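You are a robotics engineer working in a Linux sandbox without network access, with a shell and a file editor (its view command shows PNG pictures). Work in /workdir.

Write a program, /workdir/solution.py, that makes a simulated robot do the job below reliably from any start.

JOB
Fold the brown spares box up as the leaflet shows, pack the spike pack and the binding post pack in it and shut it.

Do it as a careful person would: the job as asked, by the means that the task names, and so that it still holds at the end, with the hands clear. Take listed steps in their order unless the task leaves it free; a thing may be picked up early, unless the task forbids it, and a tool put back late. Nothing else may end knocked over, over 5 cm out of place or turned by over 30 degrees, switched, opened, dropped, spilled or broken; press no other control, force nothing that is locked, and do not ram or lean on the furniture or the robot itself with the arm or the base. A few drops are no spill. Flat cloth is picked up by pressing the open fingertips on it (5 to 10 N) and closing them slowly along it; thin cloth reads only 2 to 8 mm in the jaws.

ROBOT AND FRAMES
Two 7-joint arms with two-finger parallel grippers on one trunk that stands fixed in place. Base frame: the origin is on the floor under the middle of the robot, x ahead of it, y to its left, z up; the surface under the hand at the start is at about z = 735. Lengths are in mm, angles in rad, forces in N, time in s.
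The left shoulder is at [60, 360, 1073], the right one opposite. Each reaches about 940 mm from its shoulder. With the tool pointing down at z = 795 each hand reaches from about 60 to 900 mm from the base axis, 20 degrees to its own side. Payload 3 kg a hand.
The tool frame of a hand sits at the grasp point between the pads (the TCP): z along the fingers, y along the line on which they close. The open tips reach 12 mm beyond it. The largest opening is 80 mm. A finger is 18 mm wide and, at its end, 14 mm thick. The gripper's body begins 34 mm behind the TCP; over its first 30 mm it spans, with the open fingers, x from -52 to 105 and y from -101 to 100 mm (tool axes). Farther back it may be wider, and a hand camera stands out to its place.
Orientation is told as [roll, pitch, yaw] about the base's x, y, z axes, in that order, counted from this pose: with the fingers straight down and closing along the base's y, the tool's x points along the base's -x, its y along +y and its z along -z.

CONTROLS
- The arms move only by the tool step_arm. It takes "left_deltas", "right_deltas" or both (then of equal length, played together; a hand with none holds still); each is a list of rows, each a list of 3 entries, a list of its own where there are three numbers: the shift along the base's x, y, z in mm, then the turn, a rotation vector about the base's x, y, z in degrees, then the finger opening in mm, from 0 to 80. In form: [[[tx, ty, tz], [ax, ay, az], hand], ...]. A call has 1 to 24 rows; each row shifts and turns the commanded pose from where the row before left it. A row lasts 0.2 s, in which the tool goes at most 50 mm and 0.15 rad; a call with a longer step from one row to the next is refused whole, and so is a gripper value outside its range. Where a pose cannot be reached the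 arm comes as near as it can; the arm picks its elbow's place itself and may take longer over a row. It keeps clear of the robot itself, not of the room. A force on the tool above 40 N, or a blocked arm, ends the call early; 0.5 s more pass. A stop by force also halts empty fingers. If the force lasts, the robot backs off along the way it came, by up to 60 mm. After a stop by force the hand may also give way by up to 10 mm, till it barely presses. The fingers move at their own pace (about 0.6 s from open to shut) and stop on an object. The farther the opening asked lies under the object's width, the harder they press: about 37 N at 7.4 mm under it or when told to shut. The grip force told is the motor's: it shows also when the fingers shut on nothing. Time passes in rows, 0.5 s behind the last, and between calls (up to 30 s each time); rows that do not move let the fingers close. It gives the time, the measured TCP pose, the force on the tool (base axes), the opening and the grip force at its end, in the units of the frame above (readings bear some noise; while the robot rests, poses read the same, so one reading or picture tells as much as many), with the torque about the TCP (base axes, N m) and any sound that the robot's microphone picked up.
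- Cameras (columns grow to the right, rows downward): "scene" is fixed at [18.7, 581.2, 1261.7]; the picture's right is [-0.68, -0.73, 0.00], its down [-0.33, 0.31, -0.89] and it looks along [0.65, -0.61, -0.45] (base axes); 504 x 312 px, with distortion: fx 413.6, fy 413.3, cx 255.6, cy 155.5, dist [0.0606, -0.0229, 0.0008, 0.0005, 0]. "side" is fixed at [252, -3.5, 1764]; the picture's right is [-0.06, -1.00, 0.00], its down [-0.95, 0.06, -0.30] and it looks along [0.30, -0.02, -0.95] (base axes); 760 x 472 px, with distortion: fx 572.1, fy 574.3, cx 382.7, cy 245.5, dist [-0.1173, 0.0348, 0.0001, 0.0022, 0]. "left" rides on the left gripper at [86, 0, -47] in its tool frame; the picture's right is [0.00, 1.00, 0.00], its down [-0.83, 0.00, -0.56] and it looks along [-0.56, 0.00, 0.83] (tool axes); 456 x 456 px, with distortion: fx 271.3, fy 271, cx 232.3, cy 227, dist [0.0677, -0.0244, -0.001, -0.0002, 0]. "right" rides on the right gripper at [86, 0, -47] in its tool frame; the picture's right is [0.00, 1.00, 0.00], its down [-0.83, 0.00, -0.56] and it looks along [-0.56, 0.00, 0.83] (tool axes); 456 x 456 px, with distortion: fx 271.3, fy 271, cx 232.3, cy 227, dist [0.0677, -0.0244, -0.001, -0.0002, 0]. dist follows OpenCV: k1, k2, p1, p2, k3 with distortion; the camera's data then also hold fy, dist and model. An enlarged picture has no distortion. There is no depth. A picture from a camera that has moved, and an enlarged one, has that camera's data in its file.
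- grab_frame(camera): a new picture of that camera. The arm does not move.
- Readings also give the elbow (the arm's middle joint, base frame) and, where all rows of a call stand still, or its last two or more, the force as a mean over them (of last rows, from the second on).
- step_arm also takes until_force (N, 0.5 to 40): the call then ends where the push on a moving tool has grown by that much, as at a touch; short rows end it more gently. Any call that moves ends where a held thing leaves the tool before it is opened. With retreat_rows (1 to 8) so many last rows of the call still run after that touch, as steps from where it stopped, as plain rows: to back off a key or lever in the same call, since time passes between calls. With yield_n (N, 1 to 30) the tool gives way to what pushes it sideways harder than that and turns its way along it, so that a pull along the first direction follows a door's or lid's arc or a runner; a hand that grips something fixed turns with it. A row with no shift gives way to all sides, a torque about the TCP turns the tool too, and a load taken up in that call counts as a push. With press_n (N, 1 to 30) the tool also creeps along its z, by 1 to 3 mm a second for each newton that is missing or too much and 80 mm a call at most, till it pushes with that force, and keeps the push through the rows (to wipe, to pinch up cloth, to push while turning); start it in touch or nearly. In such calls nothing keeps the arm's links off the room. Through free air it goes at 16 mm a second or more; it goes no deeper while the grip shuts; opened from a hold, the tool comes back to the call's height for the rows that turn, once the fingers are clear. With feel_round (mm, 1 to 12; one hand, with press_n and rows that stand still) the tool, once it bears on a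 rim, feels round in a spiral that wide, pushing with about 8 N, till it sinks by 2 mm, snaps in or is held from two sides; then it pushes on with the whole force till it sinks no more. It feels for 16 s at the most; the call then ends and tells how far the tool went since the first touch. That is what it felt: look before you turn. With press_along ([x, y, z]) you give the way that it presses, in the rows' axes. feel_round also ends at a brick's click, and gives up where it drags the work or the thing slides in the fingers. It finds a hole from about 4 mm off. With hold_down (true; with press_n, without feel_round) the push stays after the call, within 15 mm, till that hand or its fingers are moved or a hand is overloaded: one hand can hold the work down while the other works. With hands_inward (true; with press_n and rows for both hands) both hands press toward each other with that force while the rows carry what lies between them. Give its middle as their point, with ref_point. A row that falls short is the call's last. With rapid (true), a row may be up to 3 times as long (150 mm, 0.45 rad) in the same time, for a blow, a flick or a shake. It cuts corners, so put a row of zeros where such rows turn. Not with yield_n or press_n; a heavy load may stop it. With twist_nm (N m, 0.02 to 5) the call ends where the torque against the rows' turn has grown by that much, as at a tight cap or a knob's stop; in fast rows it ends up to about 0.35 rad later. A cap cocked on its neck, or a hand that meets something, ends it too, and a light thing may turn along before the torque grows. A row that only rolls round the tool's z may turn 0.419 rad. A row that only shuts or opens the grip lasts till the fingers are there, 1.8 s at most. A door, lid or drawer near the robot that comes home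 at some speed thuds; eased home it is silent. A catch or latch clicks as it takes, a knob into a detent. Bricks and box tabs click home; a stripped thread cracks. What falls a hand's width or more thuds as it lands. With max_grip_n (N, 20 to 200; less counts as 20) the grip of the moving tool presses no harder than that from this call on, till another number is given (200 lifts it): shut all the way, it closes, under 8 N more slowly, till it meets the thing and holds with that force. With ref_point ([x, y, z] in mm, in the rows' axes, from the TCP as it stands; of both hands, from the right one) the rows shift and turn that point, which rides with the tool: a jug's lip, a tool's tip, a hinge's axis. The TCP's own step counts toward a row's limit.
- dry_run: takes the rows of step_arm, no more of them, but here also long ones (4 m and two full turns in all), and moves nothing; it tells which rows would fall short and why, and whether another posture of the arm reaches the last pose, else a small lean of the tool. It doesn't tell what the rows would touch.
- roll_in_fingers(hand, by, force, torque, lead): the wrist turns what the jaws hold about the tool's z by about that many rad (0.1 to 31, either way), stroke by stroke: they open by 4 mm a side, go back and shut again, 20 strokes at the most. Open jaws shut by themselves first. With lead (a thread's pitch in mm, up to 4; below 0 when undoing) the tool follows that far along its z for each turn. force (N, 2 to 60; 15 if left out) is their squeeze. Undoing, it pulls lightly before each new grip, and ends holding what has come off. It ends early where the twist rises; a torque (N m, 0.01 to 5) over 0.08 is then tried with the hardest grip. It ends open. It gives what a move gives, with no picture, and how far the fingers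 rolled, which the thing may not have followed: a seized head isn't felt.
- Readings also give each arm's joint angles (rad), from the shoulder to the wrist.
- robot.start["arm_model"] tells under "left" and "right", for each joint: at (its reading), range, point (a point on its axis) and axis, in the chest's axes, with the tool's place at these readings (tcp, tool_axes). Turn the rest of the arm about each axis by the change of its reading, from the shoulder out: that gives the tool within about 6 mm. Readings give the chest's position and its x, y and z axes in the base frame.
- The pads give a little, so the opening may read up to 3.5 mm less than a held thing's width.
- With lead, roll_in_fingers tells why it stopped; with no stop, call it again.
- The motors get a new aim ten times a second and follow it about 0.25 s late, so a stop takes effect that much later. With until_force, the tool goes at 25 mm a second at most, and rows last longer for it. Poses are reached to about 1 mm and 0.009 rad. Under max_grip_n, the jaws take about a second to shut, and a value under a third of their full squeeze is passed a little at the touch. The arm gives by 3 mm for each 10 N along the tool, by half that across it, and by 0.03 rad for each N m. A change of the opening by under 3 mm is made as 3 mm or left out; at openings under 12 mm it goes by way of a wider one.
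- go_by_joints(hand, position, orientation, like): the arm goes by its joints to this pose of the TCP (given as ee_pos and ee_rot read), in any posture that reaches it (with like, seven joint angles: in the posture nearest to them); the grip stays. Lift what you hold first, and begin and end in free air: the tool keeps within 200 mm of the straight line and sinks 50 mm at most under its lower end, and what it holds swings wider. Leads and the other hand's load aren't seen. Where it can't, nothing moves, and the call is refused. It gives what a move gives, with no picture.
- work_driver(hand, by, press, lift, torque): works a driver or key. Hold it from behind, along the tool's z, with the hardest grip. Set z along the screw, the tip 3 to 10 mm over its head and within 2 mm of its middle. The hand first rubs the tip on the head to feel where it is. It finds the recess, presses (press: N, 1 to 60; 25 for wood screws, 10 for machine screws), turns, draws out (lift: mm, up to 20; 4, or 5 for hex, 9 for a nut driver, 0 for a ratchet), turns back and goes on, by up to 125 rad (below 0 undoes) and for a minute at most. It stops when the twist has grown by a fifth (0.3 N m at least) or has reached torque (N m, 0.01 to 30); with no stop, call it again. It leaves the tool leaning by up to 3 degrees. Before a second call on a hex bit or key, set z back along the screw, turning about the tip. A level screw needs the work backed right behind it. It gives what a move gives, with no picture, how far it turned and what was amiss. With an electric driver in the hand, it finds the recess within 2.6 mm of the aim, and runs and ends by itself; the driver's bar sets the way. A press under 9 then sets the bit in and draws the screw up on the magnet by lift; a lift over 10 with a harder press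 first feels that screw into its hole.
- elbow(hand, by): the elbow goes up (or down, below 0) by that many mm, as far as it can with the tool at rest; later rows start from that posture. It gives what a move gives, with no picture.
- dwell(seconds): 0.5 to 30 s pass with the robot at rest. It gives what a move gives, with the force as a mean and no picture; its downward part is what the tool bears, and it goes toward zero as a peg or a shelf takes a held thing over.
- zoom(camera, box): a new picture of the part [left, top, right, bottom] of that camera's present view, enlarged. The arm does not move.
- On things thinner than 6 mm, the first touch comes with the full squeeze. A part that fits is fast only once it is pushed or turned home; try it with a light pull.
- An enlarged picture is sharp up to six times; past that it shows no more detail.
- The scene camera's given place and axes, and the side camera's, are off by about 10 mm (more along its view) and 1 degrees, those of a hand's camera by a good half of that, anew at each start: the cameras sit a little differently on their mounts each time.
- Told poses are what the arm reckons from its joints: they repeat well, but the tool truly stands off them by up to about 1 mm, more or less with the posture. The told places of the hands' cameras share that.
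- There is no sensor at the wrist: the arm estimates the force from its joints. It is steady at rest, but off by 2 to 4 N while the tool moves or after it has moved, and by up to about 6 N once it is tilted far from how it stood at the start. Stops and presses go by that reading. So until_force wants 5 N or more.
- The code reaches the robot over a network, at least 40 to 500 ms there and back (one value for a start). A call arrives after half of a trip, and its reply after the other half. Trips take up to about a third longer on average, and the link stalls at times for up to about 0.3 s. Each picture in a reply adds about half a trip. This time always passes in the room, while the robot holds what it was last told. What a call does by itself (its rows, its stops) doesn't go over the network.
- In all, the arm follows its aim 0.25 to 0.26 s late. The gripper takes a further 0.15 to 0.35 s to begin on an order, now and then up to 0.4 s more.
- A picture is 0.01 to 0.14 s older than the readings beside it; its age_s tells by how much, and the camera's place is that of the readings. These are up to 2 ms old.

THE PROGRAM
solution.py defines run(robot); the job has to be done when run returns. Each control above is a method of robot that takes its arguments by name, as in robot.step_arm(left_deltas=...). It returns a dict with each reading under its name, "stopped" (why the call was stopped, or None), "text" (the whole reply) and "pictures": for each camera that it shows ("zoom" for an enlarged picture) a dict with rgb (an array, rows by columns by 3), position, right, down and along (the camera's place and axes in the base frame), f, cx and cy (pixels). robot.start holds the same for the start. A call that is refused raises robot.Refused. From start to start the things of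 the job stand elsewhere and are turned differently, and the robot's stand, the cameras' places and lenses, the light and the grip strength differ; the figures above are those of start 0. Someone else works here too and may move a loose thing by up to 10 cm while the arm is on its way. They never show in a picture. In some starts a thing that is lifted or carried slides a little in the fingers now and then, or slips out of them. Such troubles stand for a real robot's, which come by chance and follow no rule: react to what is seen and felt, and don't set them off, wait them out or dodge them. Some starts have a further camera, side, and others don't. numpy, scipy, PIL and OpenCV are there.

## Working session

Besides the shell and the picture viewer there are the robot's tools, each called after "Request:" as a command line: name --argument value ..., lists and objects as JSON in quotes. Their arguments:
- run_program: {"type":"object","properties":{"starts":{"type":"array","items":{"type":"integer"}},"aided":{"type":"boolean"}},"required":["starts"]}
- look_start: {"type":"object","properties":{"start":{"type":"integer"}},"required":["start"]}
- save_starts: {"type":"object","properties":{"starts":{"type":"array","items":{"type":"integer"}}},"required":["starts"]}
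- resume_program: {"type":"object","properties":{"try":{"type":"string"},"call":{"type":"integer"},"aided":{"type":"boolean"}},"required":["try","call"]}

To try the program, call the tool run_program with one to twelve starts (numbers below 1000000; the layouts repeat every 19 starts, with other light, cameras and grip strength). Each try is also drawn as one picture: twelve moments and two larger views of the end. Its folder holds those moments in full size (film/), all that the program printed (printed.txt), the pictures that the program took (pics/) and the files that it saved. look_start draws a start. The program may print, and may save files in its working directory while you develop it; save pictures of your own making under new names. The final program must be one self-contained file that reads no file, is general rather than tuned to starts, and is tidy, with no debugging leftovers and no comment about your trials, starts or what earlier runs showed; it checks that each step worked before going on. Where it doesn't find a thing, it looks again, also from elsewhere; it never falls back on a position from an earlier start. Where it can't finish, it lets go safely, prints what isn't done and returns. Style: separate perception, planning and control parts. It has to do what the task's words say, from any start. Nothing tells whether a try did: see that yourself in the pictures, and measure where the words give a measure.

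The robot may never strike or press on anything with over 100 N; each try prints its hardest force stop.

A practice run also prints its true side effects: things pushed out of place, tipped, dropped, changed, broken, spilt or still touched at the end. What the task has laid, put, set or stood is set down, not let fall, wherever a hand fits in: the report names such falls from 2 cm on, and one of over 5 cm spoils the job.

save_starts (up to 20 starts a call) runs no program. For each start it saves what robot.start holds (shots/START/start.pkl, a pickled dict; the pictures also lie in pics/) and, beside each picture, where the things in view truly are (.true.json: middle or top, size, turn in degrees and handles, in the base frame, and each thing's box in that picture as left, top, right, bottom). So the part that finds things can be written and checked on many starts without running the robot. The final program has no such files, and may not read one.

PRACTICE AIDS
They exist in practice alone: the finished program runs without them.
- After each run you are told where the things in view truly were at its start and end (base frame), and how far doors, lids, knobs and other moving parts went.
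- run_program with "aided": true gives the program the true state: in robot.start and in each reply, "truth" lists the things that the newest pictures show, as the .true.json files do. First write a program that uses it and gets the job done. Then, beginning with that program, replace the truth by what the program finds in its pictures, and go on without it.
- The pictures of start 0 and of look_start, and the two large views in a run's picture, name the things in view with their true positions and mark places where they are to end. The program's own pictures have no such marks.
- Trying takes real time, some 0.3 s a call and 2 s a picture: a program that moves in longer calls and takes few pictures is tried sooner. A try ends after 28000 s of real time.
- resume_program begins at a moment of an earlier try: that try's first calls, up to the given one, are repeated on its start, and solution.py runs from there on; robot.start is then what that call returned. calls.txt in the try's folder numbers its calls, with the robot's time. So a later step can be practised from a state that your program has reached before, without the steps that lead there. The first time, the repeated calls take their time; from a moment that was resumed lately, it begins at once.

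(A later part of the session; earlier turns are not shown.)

```bash
cd /workdir && cat src/e_job.py
```

```text
# ======================================================================== the job

GOOD_FIT = 0.5
TRIES = 6
FRONT = ('front wall', 'wall top', 'inner wall')


def angles(name, low, high, step=4.0):
    return [{name: angle} for angle in np.arange(low, high + 0.1, step)]


class Job:
    """The steps of the job. Each looks before it acts, checks what came of it and tries again if need be."""

    def __init__(self, robot):
        self.arms = Arms(robot)
        self.cameras = {hand: Camera() for hand in HANDS}
        self.box = BoxEstimate()
        self.bench = None
        self.packs = {}
        self.holding = {}
        self.front_states = FRONT_UNROLLED

    def steps(self):
        return [('find the blank', self.survey),
                ('lay the blank square', self.lay_out),
                ('fold the sides up', self.fold_sides),
                ('fold the ears in', self.fold_ears),
                ('roll the front wall over and lock its tabs', self.lock_front),
                ('crease the flap', self.crease_flap),
                ('crease the wings', self.crease_wings),
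                ('raise the back wall', self.raise_back),
                ('pack the two packs', self.pack_all),
                ('shut the lid', self.shut)]

    def repeat(self, what, is_done, action, check):
        """Act and check till it is done. After trouble both hands let go, and the check says how things stand."""
        for _ in range(TRIES):
            if is_done():
                return
            try:
                action()
                check()
            except Trouble as trouble:
                print(f'{what}: {trouble}')
                self.back_off()
                check()
        if not is_done():
            raise Trouble(f'{what}: no success in {TRIES} tries')

    # ---------------------------------------------------------------- looking

    def view(self, hand):
        return View(self.cameras[hand], self.arms.picture(hand), list(self.arms.solids(hand)))

    def look(self, hands, *choices):
        """Update the box from the cameras of these hands, as they stand; each choice lists angles to pick from."""
        views = [self.view(hand) for hand in hands]
        place, folds = self.box.place, dict(self.box.folds)
        for anywhere in (False, True):
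            if anywhere:
                self.box.search(views, place.yaw + np.arange(-40, 41, 4))
                self.box.fit(views, (24, 14, 7))
            for _ in range(2 if choices else 1):
                for options in choices:
                    self.box.choose(views, options)
                fit = self.box.fit(views)
            if fit >= GOOD_FIT:
                return views
            self.box.place, self.box.folds = place, dict(folds)
        raise Trouble('the box is not where and how it was expected')

    def look_from(self, poses, *choices):
        """Look from these poses over the box; if it is not made out, look again from higher up."""
        for hand in poses:
            self.arms.rise(hand, 110)
        self.arms.fly(self.box.place, poses)
        try:
            views = self.look(list(poses), *choices)
        except Trouble:
            self.back_off()
            for hand in HANDS:
                self.arms.rise(hand, 270)
            self.arms.fly(self.box.place, HIGH_LOOKOUT)
            views = self.look(HANDS, *choices)
        self.note_packs(views)

    def overlook(self, *choices):
        """Look from above with each hand that is free."""
        poses = {**LOOKOUT, 'right': BEHIND_LID} if self.lid_angle() > 10 else LOOKOUT
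        self.look_from({hand: poses[hand] for hand in HANDS if hand not in self.holding}, *choices)

    def approach(self, hand, pose):
        """Hover at a pose in the box's frame and look again, till the box is found where it was expected."""
        self.let_go(hand)
        self.arms.rise(hand, 90)
        for _ in range(TRIES):
            place = self.box.place
            self.do(hand, [flight(pose)])
            self.arms.lift_elbow(hand)
            self.look([hand])
            if math.dist(place[:2], self.box.place[:2]) < 12 and abs(place.yaw - self.box.place.yaw) < 5:
                return
        raise Trouble('the box does not stay in its place')

    # ---------------------------------------------------------------- holding

    def do(self, hand, strokes):
        self.arms.follow(hand, self.box.place, strokes)

    def hold(self, hold):
        """Press the card on the bench with the open fingertips."""
        if self.holding.get(hold.hand) == hold:
            return
        self.approach(hold.hand, hold_pose(hold, 100))
        self.check_place()
        self.do(hold.hand, [flight(hold_pose(hold, 8), step=25)])
        self.holding[hold.hand] = hold
        self.arms.bear_down(hold.hand, self.box.place, hold_pose(hold, 0), hold.force)

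    def grip_side(self, hand, slack=ROOM_TO_DRIFT):
        if self.holding.get(hand) == 'side':
            return
        self.approach(hand, side_grip_pose(hand, -95, 110, 44))
        self.check_place(slack)
        self.holding[hand] = 'side'
        self.do(hand, plan_side_grip(hand))
        if not 1.0 < self.arms.opening(hand) < 9:
            raise Trouble('the side is not in the fingers')

    def grip_front(self):
        if self.holding.get('left') == 'front wall':
            return
        self.approach('left', wall_pinch(110, grip=44))
        self.holding['left'] = 'front wall'
        packed = any(self.floor_at(place) for place in self.packs.values())
        self.do('left', plan_front_grip(32.0 if packed else PINCH_HEIGHT))
        if not 5 < self.arms.opening('left') < 13:
            raise Trouble('the front wall is not in the fingers')

    def hold_wall_top(self, lean):
        if self.holding.get('left') == 'wall top':
            return
        self.approach('left', wall_top_pose(130, 0))
        self.check_place(2 * ROOM_TO_DRIFT)
        self.holding['left'] = 'wall top'
        self.do('left', plan_wall_top_hold(lean))

    def let_go(self, *hands):
        for hand in hands:
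            held = self.holding.pop(hand, None)
            if held in PACK_SIZE and self.arms.opening(hand) > 15:
                self.arms.lower(hand, 6)
            if held is not None or self.arms.aim[hand].grip < 30:
                self.arms.open_up(hand)
                self.arms.rise(hand, 90)

    def back_off(self):
        """Both hands let go and rise, a free one first."""
        for hand in sorted(HANDS, key=self.holding.__contains__):
            for _ in range(2):
                with suppress(Trouble):
                    self.let_go(hand)
                    self.arms.rise(hand, 110)
        if self.lid_angle() > 10:
            self.arms.rise('right', 270)
            self.arms.fly(self.box.place, {'right': BEHIND_LID})

    # ---------------------------------------------------------------- finding and laying out

    def survey(self):
        for points in SURVEY_POINTS:
            self.cameras = {hand: Camera() for hand in HANDS}
            self.arms.fly(BASE, {hand: tool(point, DOWN, 80) for hand, point in zip(HANDS, points)})
            views = [self.view(hand) for hand in HANDS]
            self.box.search(views, range(-90, 91, 4))
            if self.box.fit(views, (24, 14, 7, 4)) < 0.15:
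                continue
            for poses in CALIBRATION_POSES:
                self.arms.fly(self.box.place, dict(zip(HANDS, poses)))
                views += [self.view(hand) for hand in HANDS]
            for camera in self.cameras.values():
                camera.learn_colours([view for view in views if view.camera is camera], self.box.solids())
            if self.box.fit(views, cameras=list(self.cameras.values())) > 0.72:
                self.bench = Bench(views, self.box.solids())
                self.note_packs(views)
                return
        raise Trouble('the blank was not found')

    def is_locked(self):
        return self.box.folds['front wall'] > 80

    def work_place(self):
        return work_place(self.box.place, self.bench.edge, LID_REACHES if self.is_locked() else TRAY_REACHES)

    def is_in_place(self, slack=6.0):
        place, goal = self.box.place, self.work_place()
        return abs(place.x - goal.x) < slack and abs(place.y - goal.y) < 2 * slack and abs(place.yaw) < slack / 2

    def check_place(self, slack=ROOM_TO_DRIFT):
        if not self.is_in_place(slack):
            raise Trouble('the box has left its place')

    def pack_to_move(self):
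        """A pack, if any, that lies where room is needed or where the hand cannot stand upright, and a place for it."""
        for name in PACK_SIZE:
            if name not in self.packs:
                self.search_pack(name)
        goal = self.work_place()
        needed = room_needed(self.box.place, goal, work_place(goal, self.bench.edge, LID_REACHES))
        for name, place in sorted(self.packs.items(), key=lambda item: -item[1].y):
            if room_left(pack_rim(name, place), needed) < 6 or stretch('left', place) > REACH:
                others = [self.packs[other] for other in PACK_SIZE if other != name]
                spot = parking_place(name, place, needed, self.bench, others, goal.x + 130)
                if math.dist(spot[:2], place[:2]) > 8 or abs(wrap(spot.yaw - place.yaw, 180)) > 15:
                    return name, spot
        return None

    def lay_out(self, slack=6.0):
        """Move the packs out of the way, and slide the blank square to where both hands reach all of it."""
        for _ in range(2 * TRIES):
            try:
                if errand := self.pack_to_move():
                    name, spot = errand
                    self.put(name, self.pick(name), spot, 38.0)
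                elif self.is_in_place(slack):
                    return
                else:
                    self.slide(self.work_place())
            except Trouble as trouble:
                print(f'laying out: {trouble}')
                self.back_off()
            self.overlook()
        self.check_place()

    def slide(self, goal):
        """Drag the blank under the fingertips of both hands; it lags behind them by about a quarter."""
        self.back_off()
        before = self.box.place
        self.look_from(slide_poses(110))
        place = self.box.place
        if math.dist(before[:2], place[:2]) > 12:
            return

        def pressed(frames):
            return {hand: [self.arms.pushing(hand, frame.carry(pose), -9 * UP) for frame in frames]
                    for hand, pose in slide_poses(CARD).items()}

        self.arms.fly(place, slide_poses(30))
        self.arms.fly(place, slide_poses(10))
        self.arms.move(pressed([place]), 3)
        places = [place.toward(goal, share) for share in np.linspace(0, 1.25, 7)[1:]]
        self.arms.move(pressed(places), 2.2, 2)
        self.box.place = goal
        self.arms.fly(places[-1], slide_poses(60))

    def draw_tray(self, slack=6.0):
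        """Draw the tray by its front wall to where the left hand reaches the back wall."""
        for _ in range(TRIES):
            if self.is_in_place(slack):
                return
            self.grip_front()
            self.let_go('right')
            place, goal, aim = self.box.place, self.work_place(), self.arms.aim['left']
            held = Pose(place.from_base(aim.position), place.axes.T @ aim.axes)
            self.arms.move({'left': [goal.carry(held), Pose(), Pose()]}, 6, 1)
            self.box.place = goal
            self.overlook()

    # ---------------------------------------------------------------- the packs

    def floor_at(self, place):
        inside = gap_to((SIDE_X, BACK_Y, FRONT_Y), self.box.place.from_base(place.origin)[None]) < 0
        return CARD if inside else 0.0

    def see_pack(self, view, name):
        found = find_pack(view, name)
        if found and self.floor_at(found.place):
            found = find_pack(view, name, CARD)
        if found and found.place.x > self.bench.edge and stretch('left', found.place) < REACH + 200:
            return found
        return None

    def note_packs(self, views):
        """A pack that is seen from afar near its known place keeps that place."""
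        for name in PACK_SIZE:
            found = [item for view in views if (item := self.see_pack(view, name))]
            if found:
                place = min(found, key=lambda item: item.miss).place
                if name not in self.packs or math.dist(place[:2], self.packs[name][:2]) > 15:
                    self.packs[name] = facing_robot(place)

    def search_pack(self, name):
        self.let_go('left')
        self.arms.rise('left', 200)
        for x, y in SEARCH_POINTS:
            self.arms.fly(BASE, {'left': tool((x, y, 260), DOWN, 80)})
            self.note_packs([self.view('left')])
            if name in self.packs:
                return
        raise Trouble(f'the {name} was not found')

    def close_in(self, name):
        """Bring the left hand down over a pack, looking anew at each height."""
        self.let_go('left')
        heights = [110, 55]
        for _ in range(2 * TRIES):
            if name not in self.packs:
                self.search_pack(name)
            place = self.packs[name]
            self.arms.rise('left', heights[0])
            height = max(heights[0], 75) if self.floor_at(place) else heights[0]
            self.arms.fly(BASE, {'left': pack_pose(place, height, PACK_SIZE[name][1] + 26)})
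            found = self.see_pack(self.view('left'), name)
            if found is None:
                del self.packs[name]
            else:
                self.packs[name] = found.place._replace(yaw=place.yaw + wrap(found.place.yaw - place.yaw, 180))
            if found is None or math.dist(found.place[:2], place[:2]) > 12:
                heights = [110, 55]
            elif not (heights := heights[1:]):
                return self.packs[name]
        raise Trouble(f'the {name} was not seen from close by')

    def pick(self, name):
        """Take a pack across its width; tell the hand's pose in the pack's frame."""
        place = self.close_in(name)
        floor = self.floor_at(place)
        grasp = pack_pose(place, floor + grasp_height(place, PACK_SIZE[name][1] + 26))
        self.arms.follow('left', BASE, [flight(pack_pose(place, floor + 36), step=15), Stroke([grasp], 5, guard=14)])
        self.holding['left'] = name
        self.arms.follow('left', BASE, [gripping(0, rest=5)])
        self.check_grasp(name)
        return Pose(place.from_base(grasp.position) - floor * UP, place.axes.T @ grasp.axes)

    def check_grasp(self, name):
        if abs(self.arms.opening('left') - PACK_SIZE[name][1]) > 7:
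            raise Trouble(f'the {name} is not in the fingers')

    def put(self, name, grasp, spot, clearance):
        """Carry the held pack with its underside this high, and set it down."""
        def at(place, height):
            return place.carry(grasp._replace(position=grasp.position + height * UP))

        floor = self.floor_at(spot)
        for stroke in (flight(at(self.packs[name], clearance), step=15), flight(at(spot, clearance), step=25),
                       flight(at(spot, floor + 18), step=15)):
            self.arms.follow('left', BASE, [stroke])
            self.check_grasp(name)
        with suppress(Touch):
            self.arms.follow('left', BASE, [Stroke([at(spot, floor - 1)], 4, guard=9)])
        self.packs[name] = spot
        del self.holding['left']
        self.arms.follow('left', BASE, [gripping(PACK_SIZE[name][1] + 10, rest=3), flight(at(spot, 100), step=25)])

    def is_packed(self, name):
        return name in self.packs and leaves_room_for_lid(self.box.place.from_base(pack_rim(name, self.packs[name])))

    def stow(self, name):
        self.draw_tray(ROOM_TO_DRIFT)
        self.let_go('left')
        others = [self.box.place.from_base(place.origin) for other, place in self.packs.items()
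                  if other != name and self.floor_at(place)]
        spot, place = spot_in_box(others), self.box.place
        self.put(name, self.pick(name), Place(*place.to_base(spot)[:2], place.yaw - 90), 70.0)

    def look_into_box(self, name):
        self.packs.pop(name, None)
        self.look_from({'left': TRAY_LOOKOUT})

    def pack_all(self):
        for name in PACK_SIZE:
            self.repeat(f'packing the {name}', partial(self.is_packed, name), partial(self.stow, name),
                        partial(self.look_into_box, name))

    # ---------------------------------------------------------------- the tray

    def is_folded(self, name, least):
        return self.box.folds[name] > least

    def bend_and_fold(self, name, crease, top):
        """Start a panel if it lies flat, then fold it over; a second time a little farther."""
        self.approach('right', crease.hover(100))
        if self.box.folds[name] < 8:
            self.do('right', plan_first_bend(crease))
            self.box.expect(name, 0.35 * crease.first_bend, 8)
            self.do('right', [flight(crease.hover())])
            self.look(['right'])
            if self.box.folds[name] < 6:
                return
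        if self.box.folds[name] > 0.45 * top:
            top += 6
        self.do('right', plan_fold(crease, self.box.folds[name], top))
        self.box.expect(name, min(0.57 * top, 95), 5)

    def fold_side(self, sx):
        self.lay_out(ROOM_TO_DRIFT)
        self.hold(INNER_WALL_HOLD)
        self.bend_and_fold(side_name(sx), side_crease(sx), 168)

    def look_at_side(self, sx):
        name, ears = side_name(sx), [ear_name(sx, sy) for sy in (1, -1)]
        self.box.doubt.update(dict.fromkeys([name] + ears, 5))
        self.overlook([{name: a, **dict.fromkeys(ears, -20 if a > 80 else 0)} for a in range(0, 112, 4)],
                      *[angles(ear, -60, 10, 7) for ear in ears])

    def fold_sides(self):
        for sx in (1, -1):
            self.repeat(f'folding the {side_name(sx)}', partial(self.is_folded, side_name(sx), 85),
                        partial(self.fold_side, sx), partial(self.look_at_side, sx))

    def fold_ear(self, sx, sy):
        hand, hold = ('left', EARS_HOLD) if sy > 0 else ('right', INNER_WALL_HOLD)
        self.lay_out(ROOM_TO_DRIFT)
        self.hold(hold)
        self.approach(hand, ear_pose(hand, sx, sy, -18, 32, 64, 110))
        self.do(hand, plan_ear(hand, sx, sy))
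        self.box.expect(ear_name(sx, sy), 86, 2)

    def fold_ears(self):
        for sy, sx in itertools.product((-1, 1), (1, -1)):
            name = ear_name(sx, sy)
            self.repeat(f'folding the {name}', partial(self.is_folded, name, 70), partial(self.fold_ear, sx, sy),
                        partial(self.overlook, [{name: angle} for angle in (86, -40, -20, 0, 20)]))
        self.box.trust(0.5)

    def expect_front(self, folds, doubt):
        for name, angle in zip(FRONT, folds):
            self.box.expect(name, angle, doubt)

    def roll_front(self):
        if not self.is_folded('front wall', 30):
            self.lay_out(ROOM_TO_DRIFT)
        self.grip_side('right')
        self.approach('left', tool((0, 170, 120), DOWN, 66))
        if not self.is_folded('front wall', 30):
            if sum(self.box.folds[name] for name in FRONT) < 12:
                self.do('left', plan_first_bend(INNER_WALL_CREASE))
            self.do('left', plan_front_wall())
            self.expect_front(FRONT_RAISED, 8)
            self.look(['left'], self.front_options())
        if self.is_folded('front wall', 30):
            self.holding['left'] = 'front wall'
            rolled = self.box.folds['wall top'] + self.box.folds['inner wall'] > 85
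            self.do('left', plan_take_over() if rolled else plan_roll_over())
            self.front_states = FRONT_ROLLED
            self.do('left', plan_fold_down())
            self.drive_tabs_home()

    def drive_tabs_home(self):
        self.do('left', [gripping(0, rest=4)])
        for _ in range(2 * TRIES):
            if self.arms.opening('left') < 12.5:
                break
            self.do('left', plan_tab_nudge(self.arms.opening('left')))
        else:
            raise Trouble('the inner wall did not close up to the front wall')
        self.do('left', plan_tab_push())
        self.arms.open_up('left')
        self.do('left', [flight(wall_pinch(75, grip=None), step=25), flight(seating_pose(WALL_HEIGHT + 8))])
        self.arms.bear_down('left', self.box.place, seating_pose(WALL_HEIGHT), 24)
        self.let_go('left')
        self.expect_front(FRONT_LOCKED, 2)

    def front_options(self):
        return [dict(zip(FRONT, state)) for state in self.front_states]

    def look_at_front(self):
        self.overlook(self.front_options())

    def lock_front(self):
        self.repeat('locking the front wall', self.is_locked, self.roll_front, self.look_at_front)
        self.expect_front(FRONT_LOCKED, 0)
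        for sx in (1, -1):
            for name, angle in ((side_name(sx), 90), (ear_name(sx, 1), 90), (ear_name(sx, -1), 87)):
                self.box.expect(name, angle, 0)
        self.let_go('right')

    # ---------------------------------------------------------------- the lid

    def fold_flap(self):
        self.draw_tray()
        self.grip_front()
        self.bend_and_fold('flap', FLAP_CREASE, 100)

    def look_at_flap(self):
        self.box.doubt['flap'] = 5
        self.look_from({'right': FLAP_CREASE.hover(130)}, angles('flap', 0, 100))

    def crease_flap(self):
        self.repeat('creasing the flap', partial(self.is_folded, 'flap', 46), self.fold_flap, self.look_at_flap)

    def fold_wing(self, sx):
        self.draw_tray(ROOM_TO_DRIFT / 2)
        self.arms.rise('right', 100)
        self.do('right', [flight(WING_LOOKOUT)])
        self.hold(WINGS_HOLD)
        self.bend_and_fold(wing_name(sx), wing_crease(sx), 168)

    def look_at_wing(self, sx):
        self.box.doubt[wing_name(sx)] = 5
        self.look_from({'right': WING_LOOKOUT}, angles(wing_name(sx), 0, 120))

    def crease_wings(self):
        for sx in (-1, 1):
            self.repeat(f'creasing the {wing_name(sx)}', partial(self.is_folded, wing_name(sx), 86),
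                        partial(self.fold_wing, sx), partial(self.look_at_wing, sx))
        self.box.trust(0.5)

    def lid_angle(self):
        return self.box.folds['back wall'] + self.box.folds['lid']

    def expect_lid(self, wall, lid, doubt=5.0):
        self.box.expect('back wall', wall, doubt)
        self.box.expect('lid', lid, doubt)

    def look_at_lid(self):
        self.let_go('left')
        self.look_from({'left': LID_LOOKOUT}, [{'back wall': wall, 'lid': lid} for wall, lid in LID_STATES])

    def lift_lid(self):
        """The tray is held by its side: if it could tip, the lid would fold instead of the back wall."""
        self.draw_tray(1.5 * ROOM_TO_DRIFT)
        self.grip_side('left', 2 * ROOM_TO_DRIFT)
        self.expect_lid(24, 0)
        self.do('right', plan_lid_lift(75))

    def push_back_wall(self):
        self.draw_tray(1.5 * ROOM_TO_DRIFT)
        self.hold_wall_top(25)
        self.expect_lid(38, 15)
        self.do('right', plan_lid_raise() + plan_lid_release())

    def raise_back(self):
        self.repeat('lifting the lid', lambda: self.lid_angle() > 18, self.lift_lid, self.look_at_lid)
        self.repeat('raising the back wall', lambda: self.lid_angle() > 42 and self.is_folded('back wall', 28),
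                    self.push_back_wall, self.look_at_lid)

    def close_lid(self):
        self.draw_tray(1.5 * ROOM_TO_DRIFT)
        self.hold_wall_top(30)
        self.do('right', plan_lid_raise() + plan_lid_takeover())
        del self.holding['left']
        self.do('left', [flight(wall_top_pose(85, 30)), flight(flap_push(150, 170, 15))])
        self.expect_lid(90, max(38, self.box.folds['lid']), 3)
        self.look(['left'])
        self.do('right', plan_lid_lowering())
        self.expect_lid(89, 68, 3)
        self.look(['left'])
        for hand, strokes in plan_tucking():
            self.do(hand, strokes)

    def shut(self):
        self.repeat('shutting the lid', lambda: self.lid_angle() > 176, self.close_lid, self.look_at_lid)


def run(robot):
    job = Job(robot)
    steps = job.steps()
    for number, (_, step) in enumerate(steps):
        try:
            step()
        except (Trouble, robot.Refused) as trouble:
            print(f'Stopped: {trouble}. Not done: ' + '; '.join(name for name, _ in steps[number:]))
            break
    else:
        print('The box is folded up, packed and shut.')
    with suppress(Trouble, robot.Refused):
        job.back_off()
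```

```bash
cd /workdir && cat src/d_ctl.py && cat src/z_dev.py && cat fb2.py
```

```text
# ======================================================================== control

GRIP_LIMIT = 21.0
GIVE = 0.40


class Trouble(Exception):
    """A move was stopped, or a step did not give what it should."""


class Touch(Trouble):
    """A guarded move has met something."""


class Arms:
    """Plays strokes as rows and keeps track of what the arms were told."""

    def __init__(self, robot):
        self.robot = robot
        self.reading = robot.start
        self.aim = {hand: Pose(grip=float(np.clip(round(self.opening(hand)), 0, 80))) for hand in HANDS}
        self.anchor(*HANDS)

    def pose(self, hand):
        axes = Rotation.from_euler('xyz', self.reading[hand + '_ee_rot']).as_matrix() @ DOWN
        return Pose(vec(*self.reading[hand + '_ee_pos']), axes)

    def force(self, hand):
        return vec(*self.reading[hand + '_force'])

    def opening(self, hand):
        return self.reading[hand + '_opening']

    def anchor(self, *hands):
        """Count further moves from the measured pose: right in free air, and after a stop."""
        for hand in hands:
            self.aim[hand] = self.pose(hand)._replace(grip=self.aim[hand].grip)

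    def wait(self, seconds):
        self.reading = self.robot.dwell(seconds=seconds)

    def stages(self, paths, step, turn):
        """Cut the hands' paths, which are walked side by side, into poses one row apart."""
        last = {hand: self.aim[hand] for hand in paths}
        stages = []
        for poses in zip(*paths.values()):
            legs = {}
            for hand, pose in zip(paths, poses):
                start = last[hand]
                last[hand] = Pose(*(old if new is None else new for old, new in zip(start, pose)))
                legs[hand] = (start, last[hand].position - start.position,
                              Rotation.from_matrix(last[hand].axes @ start.axes.T).as_rotvec())
            count = max(max(math.ceil(np.linalg.norm(shift) / step), math.ceil(math.degrees(np.linalg.norm(spin)) / turn))
                        for _, shift, spin in legs.values())
            for share in np.linspace(0, 1, max(count, 1) + 1)[1:]:
                stages.append({hand: Pose(start.position + share * shift, cv2.Rodrigues(share * spin)[0] @ start.axes,
                                          last[hand].grip) for hand, (start, shift, spin) in legs.items()})
        return stages

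    def play(self, stages, guard):
        arguments = {'until_force': guard} if guard else {}
        for stage in stages:
            for hand, pose in stage.items():
                spin = Rotation.from_matrix(pose.axes @ self.aim[hand].axes.T).as_rotvec(degrees=True)
                arguments.setdefault(hand + '_deltas', []).append(
                    [(pose.position - self.aim[hand].position).tolist(), spin.tolist(), float(np.clip(pose.grip, 0, 80))])
                self.aim[hand] = pose
        self.reading = self.robot.step_arm(max_grip_n=GRIP_LIMIT, **arguments)
        return self.reading['stopped']

    def move(self, paths, step=40.0, turn=8.0, guard=None):
        """Walk paths in the base frame. Card that slips off a finger stops a call; the move then goes on."""
        stages = self.stages(paths, step, turn)
        for _ in range(6):
            stopped = None
            while stages and not (stopped := self.play(stages[:24], guard)):
                stages = stages[24:]
            if not stopped:
                return
            idle = {hand: self.aim[hand] for hand in HANDS if hand not in paths}
            self.anchor(*HANDS)
            if 'left the tool' not in stopped:
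                raise (Touch if guard else Trouble)(stopped)
            row = re.search(r'stopped in row (\d+)', self.reading['text'])
            stages = [{**idle, **stage} for stage in stages[min(int(row.group(1)) if row else 1, len(stages)) - 1:]]
            stages[:1] = self.stages({hand: [pose] for hand, pose in stages[0].items()}, step, turn)
        raise Trouble('the move was stopped again and again')

    @staticmethod
    def pushing(hand, pose, force):
        """The aim with which the tool pushes with this force at this pose: it lies deeper by what the arm gives."""
        out = vec(*(pose.position[:2] - SHOULDER[hand]), 0)
        length = np.linalg.norm(out)
        frame = np.column_stack([out / length, np.cross(UP, out / length), UP])
        give = vec((0.39, 0, 0.126), (0, 0.5, 0), (0.126, 0, 0.08 + 0.00068 * length))
        return pose._replace(position=pose.position + frame @ give @ frame.T @ force)

    def follow(self, hand, place, strokes):
        """Play strokes that are planned in the frame of this place."""
        for stroke in strokes:
            poses = [place.carry(pose) for pose in stroke.poses]
            if stroke.push is not None:
                poses = [self.pushing(hand, pose, place.axes @ stroke.push) for pose in poses]
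            self.move({hand: poses + [Pose()] * stroke.rest}, stroke.step, stroke.turn, stroke.guard)
            if stroke.wait:
                self.wait(stroke.wait)
            if stroke.in_air:
                self.anchor(hand)

    def fly(self, place, poses):
        """Both hands, or one, through free air."""
        self.move({hand: [place.carry(pose)] for hand, pose in poses.items()})
        self.anchor(*poses)

    def shift(self, hand, offset, step=3.0):
        self.move({hand: [Pose(self.aim[hand].position + offset), Pose(), Pose()]}, step)

    def rise(self, hand, height):
        """Straight up, till the fingertips are at least this high over the bench."""
        position = self.aim[hand].position
        if position[2] < BENCH_Z + TIP + height:
            self.move({hand: [Pose(vec(*position[:2], BENCH_Z + TIP + height))]}, 25)
            self.anchor(hand)

    def lift_elbow(self, hand):
        """Put an elbow that has drifted in toward the other arm back up."""
        out = vec(*(self.aim[hand].position[:2] - SHOULDER[hand]), 0)
        inward = np.cross(UP, out / np.linalg.norm(out)) * (-1 if hand == 'left' else 1)
        if (vec(*self.reading[hand + '_elbow']) - vec(*SHOULDER[hand], 0)) @ inward > 50:
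            self.reading = self.robot.elbow(hand=hand, by=150)
            self.anchor(hand)

    def lower(self, hand, height):
        """Straight down, till the hand meets something or the fingertips are this high over the bench."""
        with suppress(Touch):
            self.move({hand: [Pose(vec(*self.aim[hand].position[:2], BENCH_Z + TIP + height))]}, 5, guard=9)

    def open_up(self, hand):
        """Take the push off the hand, then open its fingers clear of what they held."""
        opened = Pose(grip=max(self.aim[hand].grip, self.opening(hand) + 24))
        self.move({hand: [Pose(self.pose(hand).position), Pose(), opened] + [Pose()] * 3}, 5)

    def bear_down(self, hand, place, pose, force):
        """From just above, press on what lies at this pose, and trim the push by feel."""
        unloaded = self.force(hand)[2]
        self.follow(hand, place, [Stroke([pose], 3, push=-force * UP, rest=2)])
        for _ in range(2):
            missing = force - (self.force(hand)[2] - unloaded)
            if abs(missing) < 2.5:
                return
            self.shift(hand, -UP * np.clip(GIVE * missing, -4, 4))
        if self.force(hand)[2] - unloaded < force / 2:
            raise Trouble('the hand found nothing to press on')

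    def solids(self, seen_from):
        for hand in HANDS:
            pose = self.pose(hand)
            for solid in hand_solids(self.opening(hand), hand != seen_from):
                yield solid @ pose.axes.T + pose.position

    def picture(self, hand):
        return self.robot.grab_frame(camera=hand)['pictures'][hand]




# ======================================================================== DEV HARNESS
import pickle, base64, time, traceback
SH={'left side':'far side','right side':'near side','left front ear':'far front ear','right front ear':'near front ear','left back ear':'far back ear','right back ear':'near back ear','front wall':'front wall','wall top':'wall top','inner wall':'inner wall','back wall':'back wall','lid':'lid','lid flap':'flap','left lid wing':'far wing','right lid wing':'near wing'}
AB={'far side':'FS','near side':'NS','far front ear':'FF','near front ear':'NF','far back ear':'FB','near back ear':'NB','front wall':'FW','wall top':'WT','inner wall':'IW','back wall':'BW','lid':'LID','flap':'FL','far wing':'FWG','near wing':'NWG'}
PIV={'far side':(91.5,0),'near side':(-91.5,0),'front wall':(0,86.7),'back wall':(0,-86),'lid':(0,-137),'flap':(0,-300),'wall top':(0,138),'inner wall':(0,145),'far wing':(87,-220),'near wing':(-87,-220)}
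_print=print
LOG=open('log.txt','w'); JL=open('joints.txt','w'); TX=open('texts.txt','w')
def print(*a): _print(*a); log('PRINT',*a)
def log(*a): _print(*a,file=LOG); LOG.flush()
class Spy:
    def __init__(s,r,n0): s.r=r; s.Refused=r.Refused; s.n=n0; s.T={}; s.fresh=set(); s.start=r.start; s.job=None; s.clock=0; s.tilt={}; s.note(r.start)
    def note(s,r):
        s.fresh=set(); s.clock=r.get('clock',s.clock)
        for t in r.get('truth') or []:
            k=t['name'].replace('brown spares box ',''); k=SH.get(k,k); s.T[k]=t; s.fresh.add(k)
    def true_place(s):
        T=s.T
        if 'brown spares box' not in T: return None
        a=[(0,0.3)]; w=[T['brown spares box']['centre'][:2]]
        for k,p in PIV.items():
            if k in s.fresh and T[k]['pivot'][2]<738.5: a.append(p); w.append(T[k]['pivot'][:2])
        a=np.array(a,float); w=np.array(w,float); da=a-a.mean(0); dw=w-w.mean(0); y0=T['brown spares box']['yaw']-180
        H=np.array([np.sum(da*dw),np.sum(da[:,0]*dw[:,1]-da[:,1]*dw[:,0])])+1e4*vec(cos(y0),sin(y0))
        yaw=math.degrees(math.atan2(H[1],H[0]))
        return Place(*(w.mean(0)-rot('z',yaw)[:2,:2]@a.mean(0)),yaw)
    def ang(s): return ' '.join(f"{AB[k]}{'=' if k in s.fresh else '~'}{s.T[k]['now']:.0f}" for k in AB if k in s.T and abs(s.T[k]['now'])>1.5)
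    def __getattr__(s,name):
        f=getattr(s.r,name)
        def g(**k):
            r=f(**k); s.n+=1; s.note(r)
            if name in('step_arm','dwell','elbow','go_by_joints'):
                p=s.true_place() or s.job.box.place or BASE; out=f'[{s.n}] {r["clock"]:.0f}s'
                for h in HANDS:
                    if h+'_deltas' in k or name!='step_arm':
                        R=Rotation.from_euler('xyz',r[h+'_ee_rot']).as_matrix()@DOWN
                        q=p.from_base(vec(*r[h+'_ee_pos'])+R[:,2]*12); F=p.axes.T@vec(*r[h+'_force'])
                        out+=' %s(%.0f,%.0f,%.1f) F%.0f,%.0f,%.0f w%.0f g%.0f'%(h[0].upper(),*q,*F,r[h+'_opening'],r[h+'_grasp_force'])
                        s.tilt[h]=(math.degrees(math.asin(R[2,1])),float(vec(*r[h+'_torque'])@R[:,0]))
                log('   ',out,'|',s.ang(),'| box %.0f %.0f %.1f'%p,*(['z%.0f'%zb] if (zb:=s.T.get('brown spares box',{}).get('centre',[0,0,0])[2]-736)>0.5 else []))
                for ln in r['text'].split('\n'):
                    if re.search('stopped|heard|out of reach|short|clear of|near as|other arm|limit of|joint limit',ln) and 'stops so far' not in ln: log('    !!',ln[:200])
                JL.write(f"{s.n} "+' '.join(h[0]+str(r[h+'_elbow'])+str(r[h+'_joint angles']) for h in HANDS)+'\n'); JL.flush()
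                TX.write(f"==== {s.n}\n"+r['text']+'\n'); TX.flush()
            return r
        return g
class DevJob(Job):
    def __init__(s,r): super().__init__(r); s.spy=r; r.job=s; s.meta=[]
    def view(s,hand):
        v=super().view(hand); v.n=s.spy.n
        s.meta.append(dict(n=s.spy.n,hand=hand,solids=np.array(list(s.arms.solids(hand))),mount=s.cameras[hand].mount.copy(),cast=s.cameras[hand].cast,card_tone=s.cameras[hand].card_tone,place=s.box.place and tuple(s.box.place),folds=dict(s.box.folds),doubt=dict(s.box.doubt),true=s.spy.true_place() and tuple(s.spy.true_place()),tf={k:s.spy.T[k]['now'] for k in AB if k in s.spy.T},packs={k:(*s.spy.T[k]['centre'],s.spy.T[k]['yaw']) for k in PACK_SIZE if k in s.spy.T}))
        return v
    def report(s,tag):
        t=s.spy.true_place(); p=s.box.place
        e='err %.1f %.1f %.1f'%(p.x-t.x,p.y-t.y,p.yaw-t.yaw) if t and p else ''
        fo=' '.join(f"{AB[k]}{s.box.folds[k]:.0f}"+(f"/{s.spy.T[k]['now']:.0f}" if k in s.spy.T else '') for k in AB if s.box.doubt[k]>0)
        log(f'  [{s.spy.n}] {tag} at %.0f %.0f %.1f'%(p or BASE),e,'q',' '.join('%.2f'%q for q in QS),fo); QS.clear()
    def look(s,hands,*c):
        try: return super().look(hands,*c)
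        finally: s.report('LOOK '+''.join(h[0] for h in hands))
    def see_pack(s,v,name):
        f=super().see_pack(v,name); t=s.spy.T.get(name)
        if f: log('    pack',v.n,name[:5],np.round(f[0]),'miss %.1f'%f[1],t and (t['centre'],wrap(t['yaw'],180)))
        return f
QS=[]
_fit=BoxEstimate.fit
def fit(self,*a,**k):
    q=_fit(self,*a,**k); QS.append(q); return q
BoxEstimate.fit=fit
def get_state(j): return dict(cams={h:(c.mount,c.cast,c.card_tone) for h,c in j.cameras.items()},place=j.box.place and tuple(j.box.place),folds=j.box.folds,doubt=j.box.doubt,bench=j.bench and (j.bench.edge,np.minimum(j.bench.distance,250).astype(np.uint8)),packs={k:tuple(v) for k,v in j.packs.items()},holding={h:(v if isinstance(v,str) else tuple(v)) for h,v in j.holding.items()},aim={h:tuple(v) for h,v in j.arms.aim.items()},T=j.spy.T,fs=j.front_states)
def set_state(j,d):
    for h,(m,c,*t) in d['cams'].items(): j.cameras[h].mount,j.cameras[h].cast,j.cameras[h].card_tone=m,c,(t or [.56])[0]
    j.front_states=d.get('fs',j.front_states)
    j.box.place=Place(*d['place']); j.box.folds=d['folds']; j.box.doubt=d['doubt']
    j.bench=Bench.__new__(Bench); j.bench.edge,j.bench.distance=d['bench'][0],d['bench'][1].astype(float)
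    j.packs={k:Place(*v) for k,v in d['packs'].items()}; j.holding={h:(v if isinstance(v,str) else Hold(*v)) for h,v in d['holding'].items()}
    j.arms.aim={h:Pose(*v) for h,v in d['aim'].items()}; j.spy.T={**d['T'],**j.spy.T}
def run(robot):
    import zlib
    first,n0=(RESUME[0],RESUME[1]) if RESUME else (0,0)
    spy=Spy(robot,n0)
    if 'left_ee_pos' not in spy.start: spy.start=robot.dwell(seconds=.5); spy.n+=1
    job=DevJob(spy)
    if RESUME: set_state(job,pickle.loads(zlib.decompress(base64.b64decode(RESUME[2]))))
    steps=job.steps()
    try:
        for i,(name,step) in enumerate(steps):
            if i<first: continue
            if i>LAST: break
            if i: pickle.dump((i,spy.n,get_state(job)),open(f'state{i}.pkl','wb'))
            log(f'==== {i} {name} call {spy.n}'); step(); job.report('end of step')
            if i==0: log('  edge',job.bench.edge,'mounts',[c.mount.round(1) for c in job.cameras.values()],'tray',job.work_place())
        else: print('DONE',spy.clock); job.back_off()
    except (Trouble,robot.Refused) as e:
        print(f'FAILED in {i} {name}: {e}'[:200]); job.back_off()
    except Exception:
        print(traceback.format_exc()[-700:])
    finally: pickle.dump(job.meta,open('meta.pkl','wb'))
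import sys,re,glob,numpy as np
from scipy.spatial.transform import Rotation
DOWN=np.diag([-1.,1,-1])
def rd(d):
    R={}
    for b in open(d+'/texts.txt').read().split('==== ')[1:]:
        n=int(b.split('\n')[0]); R[n]={k:eval(v) for k,v in re.findall(r'^(\w[\w ]*): ([-\d\[][-\d\., \]\[]*)$',b,re.M)}
    return R
rows=[]
for d in sorted(sum([glob.glob(f'/workdir/runs/{a}*') for a in sys.argv[1:]],[])):
    X=rd(d); R=[]
    for l in open(d+'/log.txt'):
        m=re.match(r'\s*\[(\d+)\] \d+s ([LR])\((\S+?),(\S+?),(\S+?)\) F(\S+?),(\S+?),(\S+?) w(\d+) g(\d+) \|(.*)\| box (\S+) (\S+) (\S+)',l)
        if m: R.append((int(m[1]),m[2],*map(float,m.groups()[2:10]),dict((k,int(v)) for k,v in re.findall(r'(\w+)[=~](-?\d+)',m[11])),*map(float,m.groups()[11:])))
    for i in range(3,len(R)-2):
        a,b,c,e=R[i-1],R[i],R[i+1],R[i+2]
        if b[4]<6 and a[4]<6 and 50<b[8]<70 and c[4]>9 and b[7]>5 and a[7]>5:
            k={(True,False):'FS',(False,False):'NS',(True,True):'FWG',(False,True):'NWG'}[(b[2]>0,b[3]<-100)] if abs(b[2])>50 else ('FL' if b[3]<0 else 'IW')
            out=dict(FS=(1,0),FWG=(1,0),NS=(-1,0),NWG=(-1,0),FL=(0,-1),IW=(0,1))[k]; o=Rotation.from_euler('z',b[-1],degrees=True).apply([*out,0])
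            h={'L':'left','R':'right'}[b[1]]; t=np.cross(o,[0,0,1])
            def st(n):
                x=X[n]; z=(Rotation.from_euler('xyz',x[h+'_ee_rot']).as_matrix()@DOWN)[:,2]
                return np.degrees(np.arcsin(z@o)),np.dot(x[h+'_force'],o),x[h+'_force'][2],np.dot(x[h+'_torque'],t),x[h+'_opening'],x[h+'_grasp_force']
            z0=st(R[i-3][0]); s1=st(a[0]); s=st(b[0]); H,N,M=s[1]-z0[1],s[2]-z0[2],s[3]-z0[3]
            w=s[4]/2+3; No=N/2+(M*1000-H*10)/(2*w)
            rows.append((d.split('/')[-1][:3]+'_'+d.split('start')[-1],k,b[0],b[4],s[0],H,N,No,s1[4]-s[4],s[5],int(c[9]>1),e[10].get(k,0),abs(b[2] if abs(b[2])>50 else b[3])+s[4]/2,a[10].get(k,0)))
if __name__=='__main__':
    for k in('FS','NS','IW','FL','NWG','FWG'):
        for ok in(1,0):
            A=np.array([r[3:] for r in rows if r[1]==k and r[10]==ok],float)
            if len(A): print(k,'ok ' if ok else 'SLIP',len(A),' '.join(f'{n} {m:.1f}±{s:.1f}' for n,m,s in zip('z tilt H N Nout dw g _ rest pad'.split(),A.mean(0),A.std(0)) if n!='_'))
    for r in rows:
        if r[1]=='FS': print(r[0],r[2],'z%.1f tilt%.1f H%.0f N%.0f Nout%.0f dw%.1f g%.0f ok%d rest%d pad%.1f pre%d'%r[3:])
```

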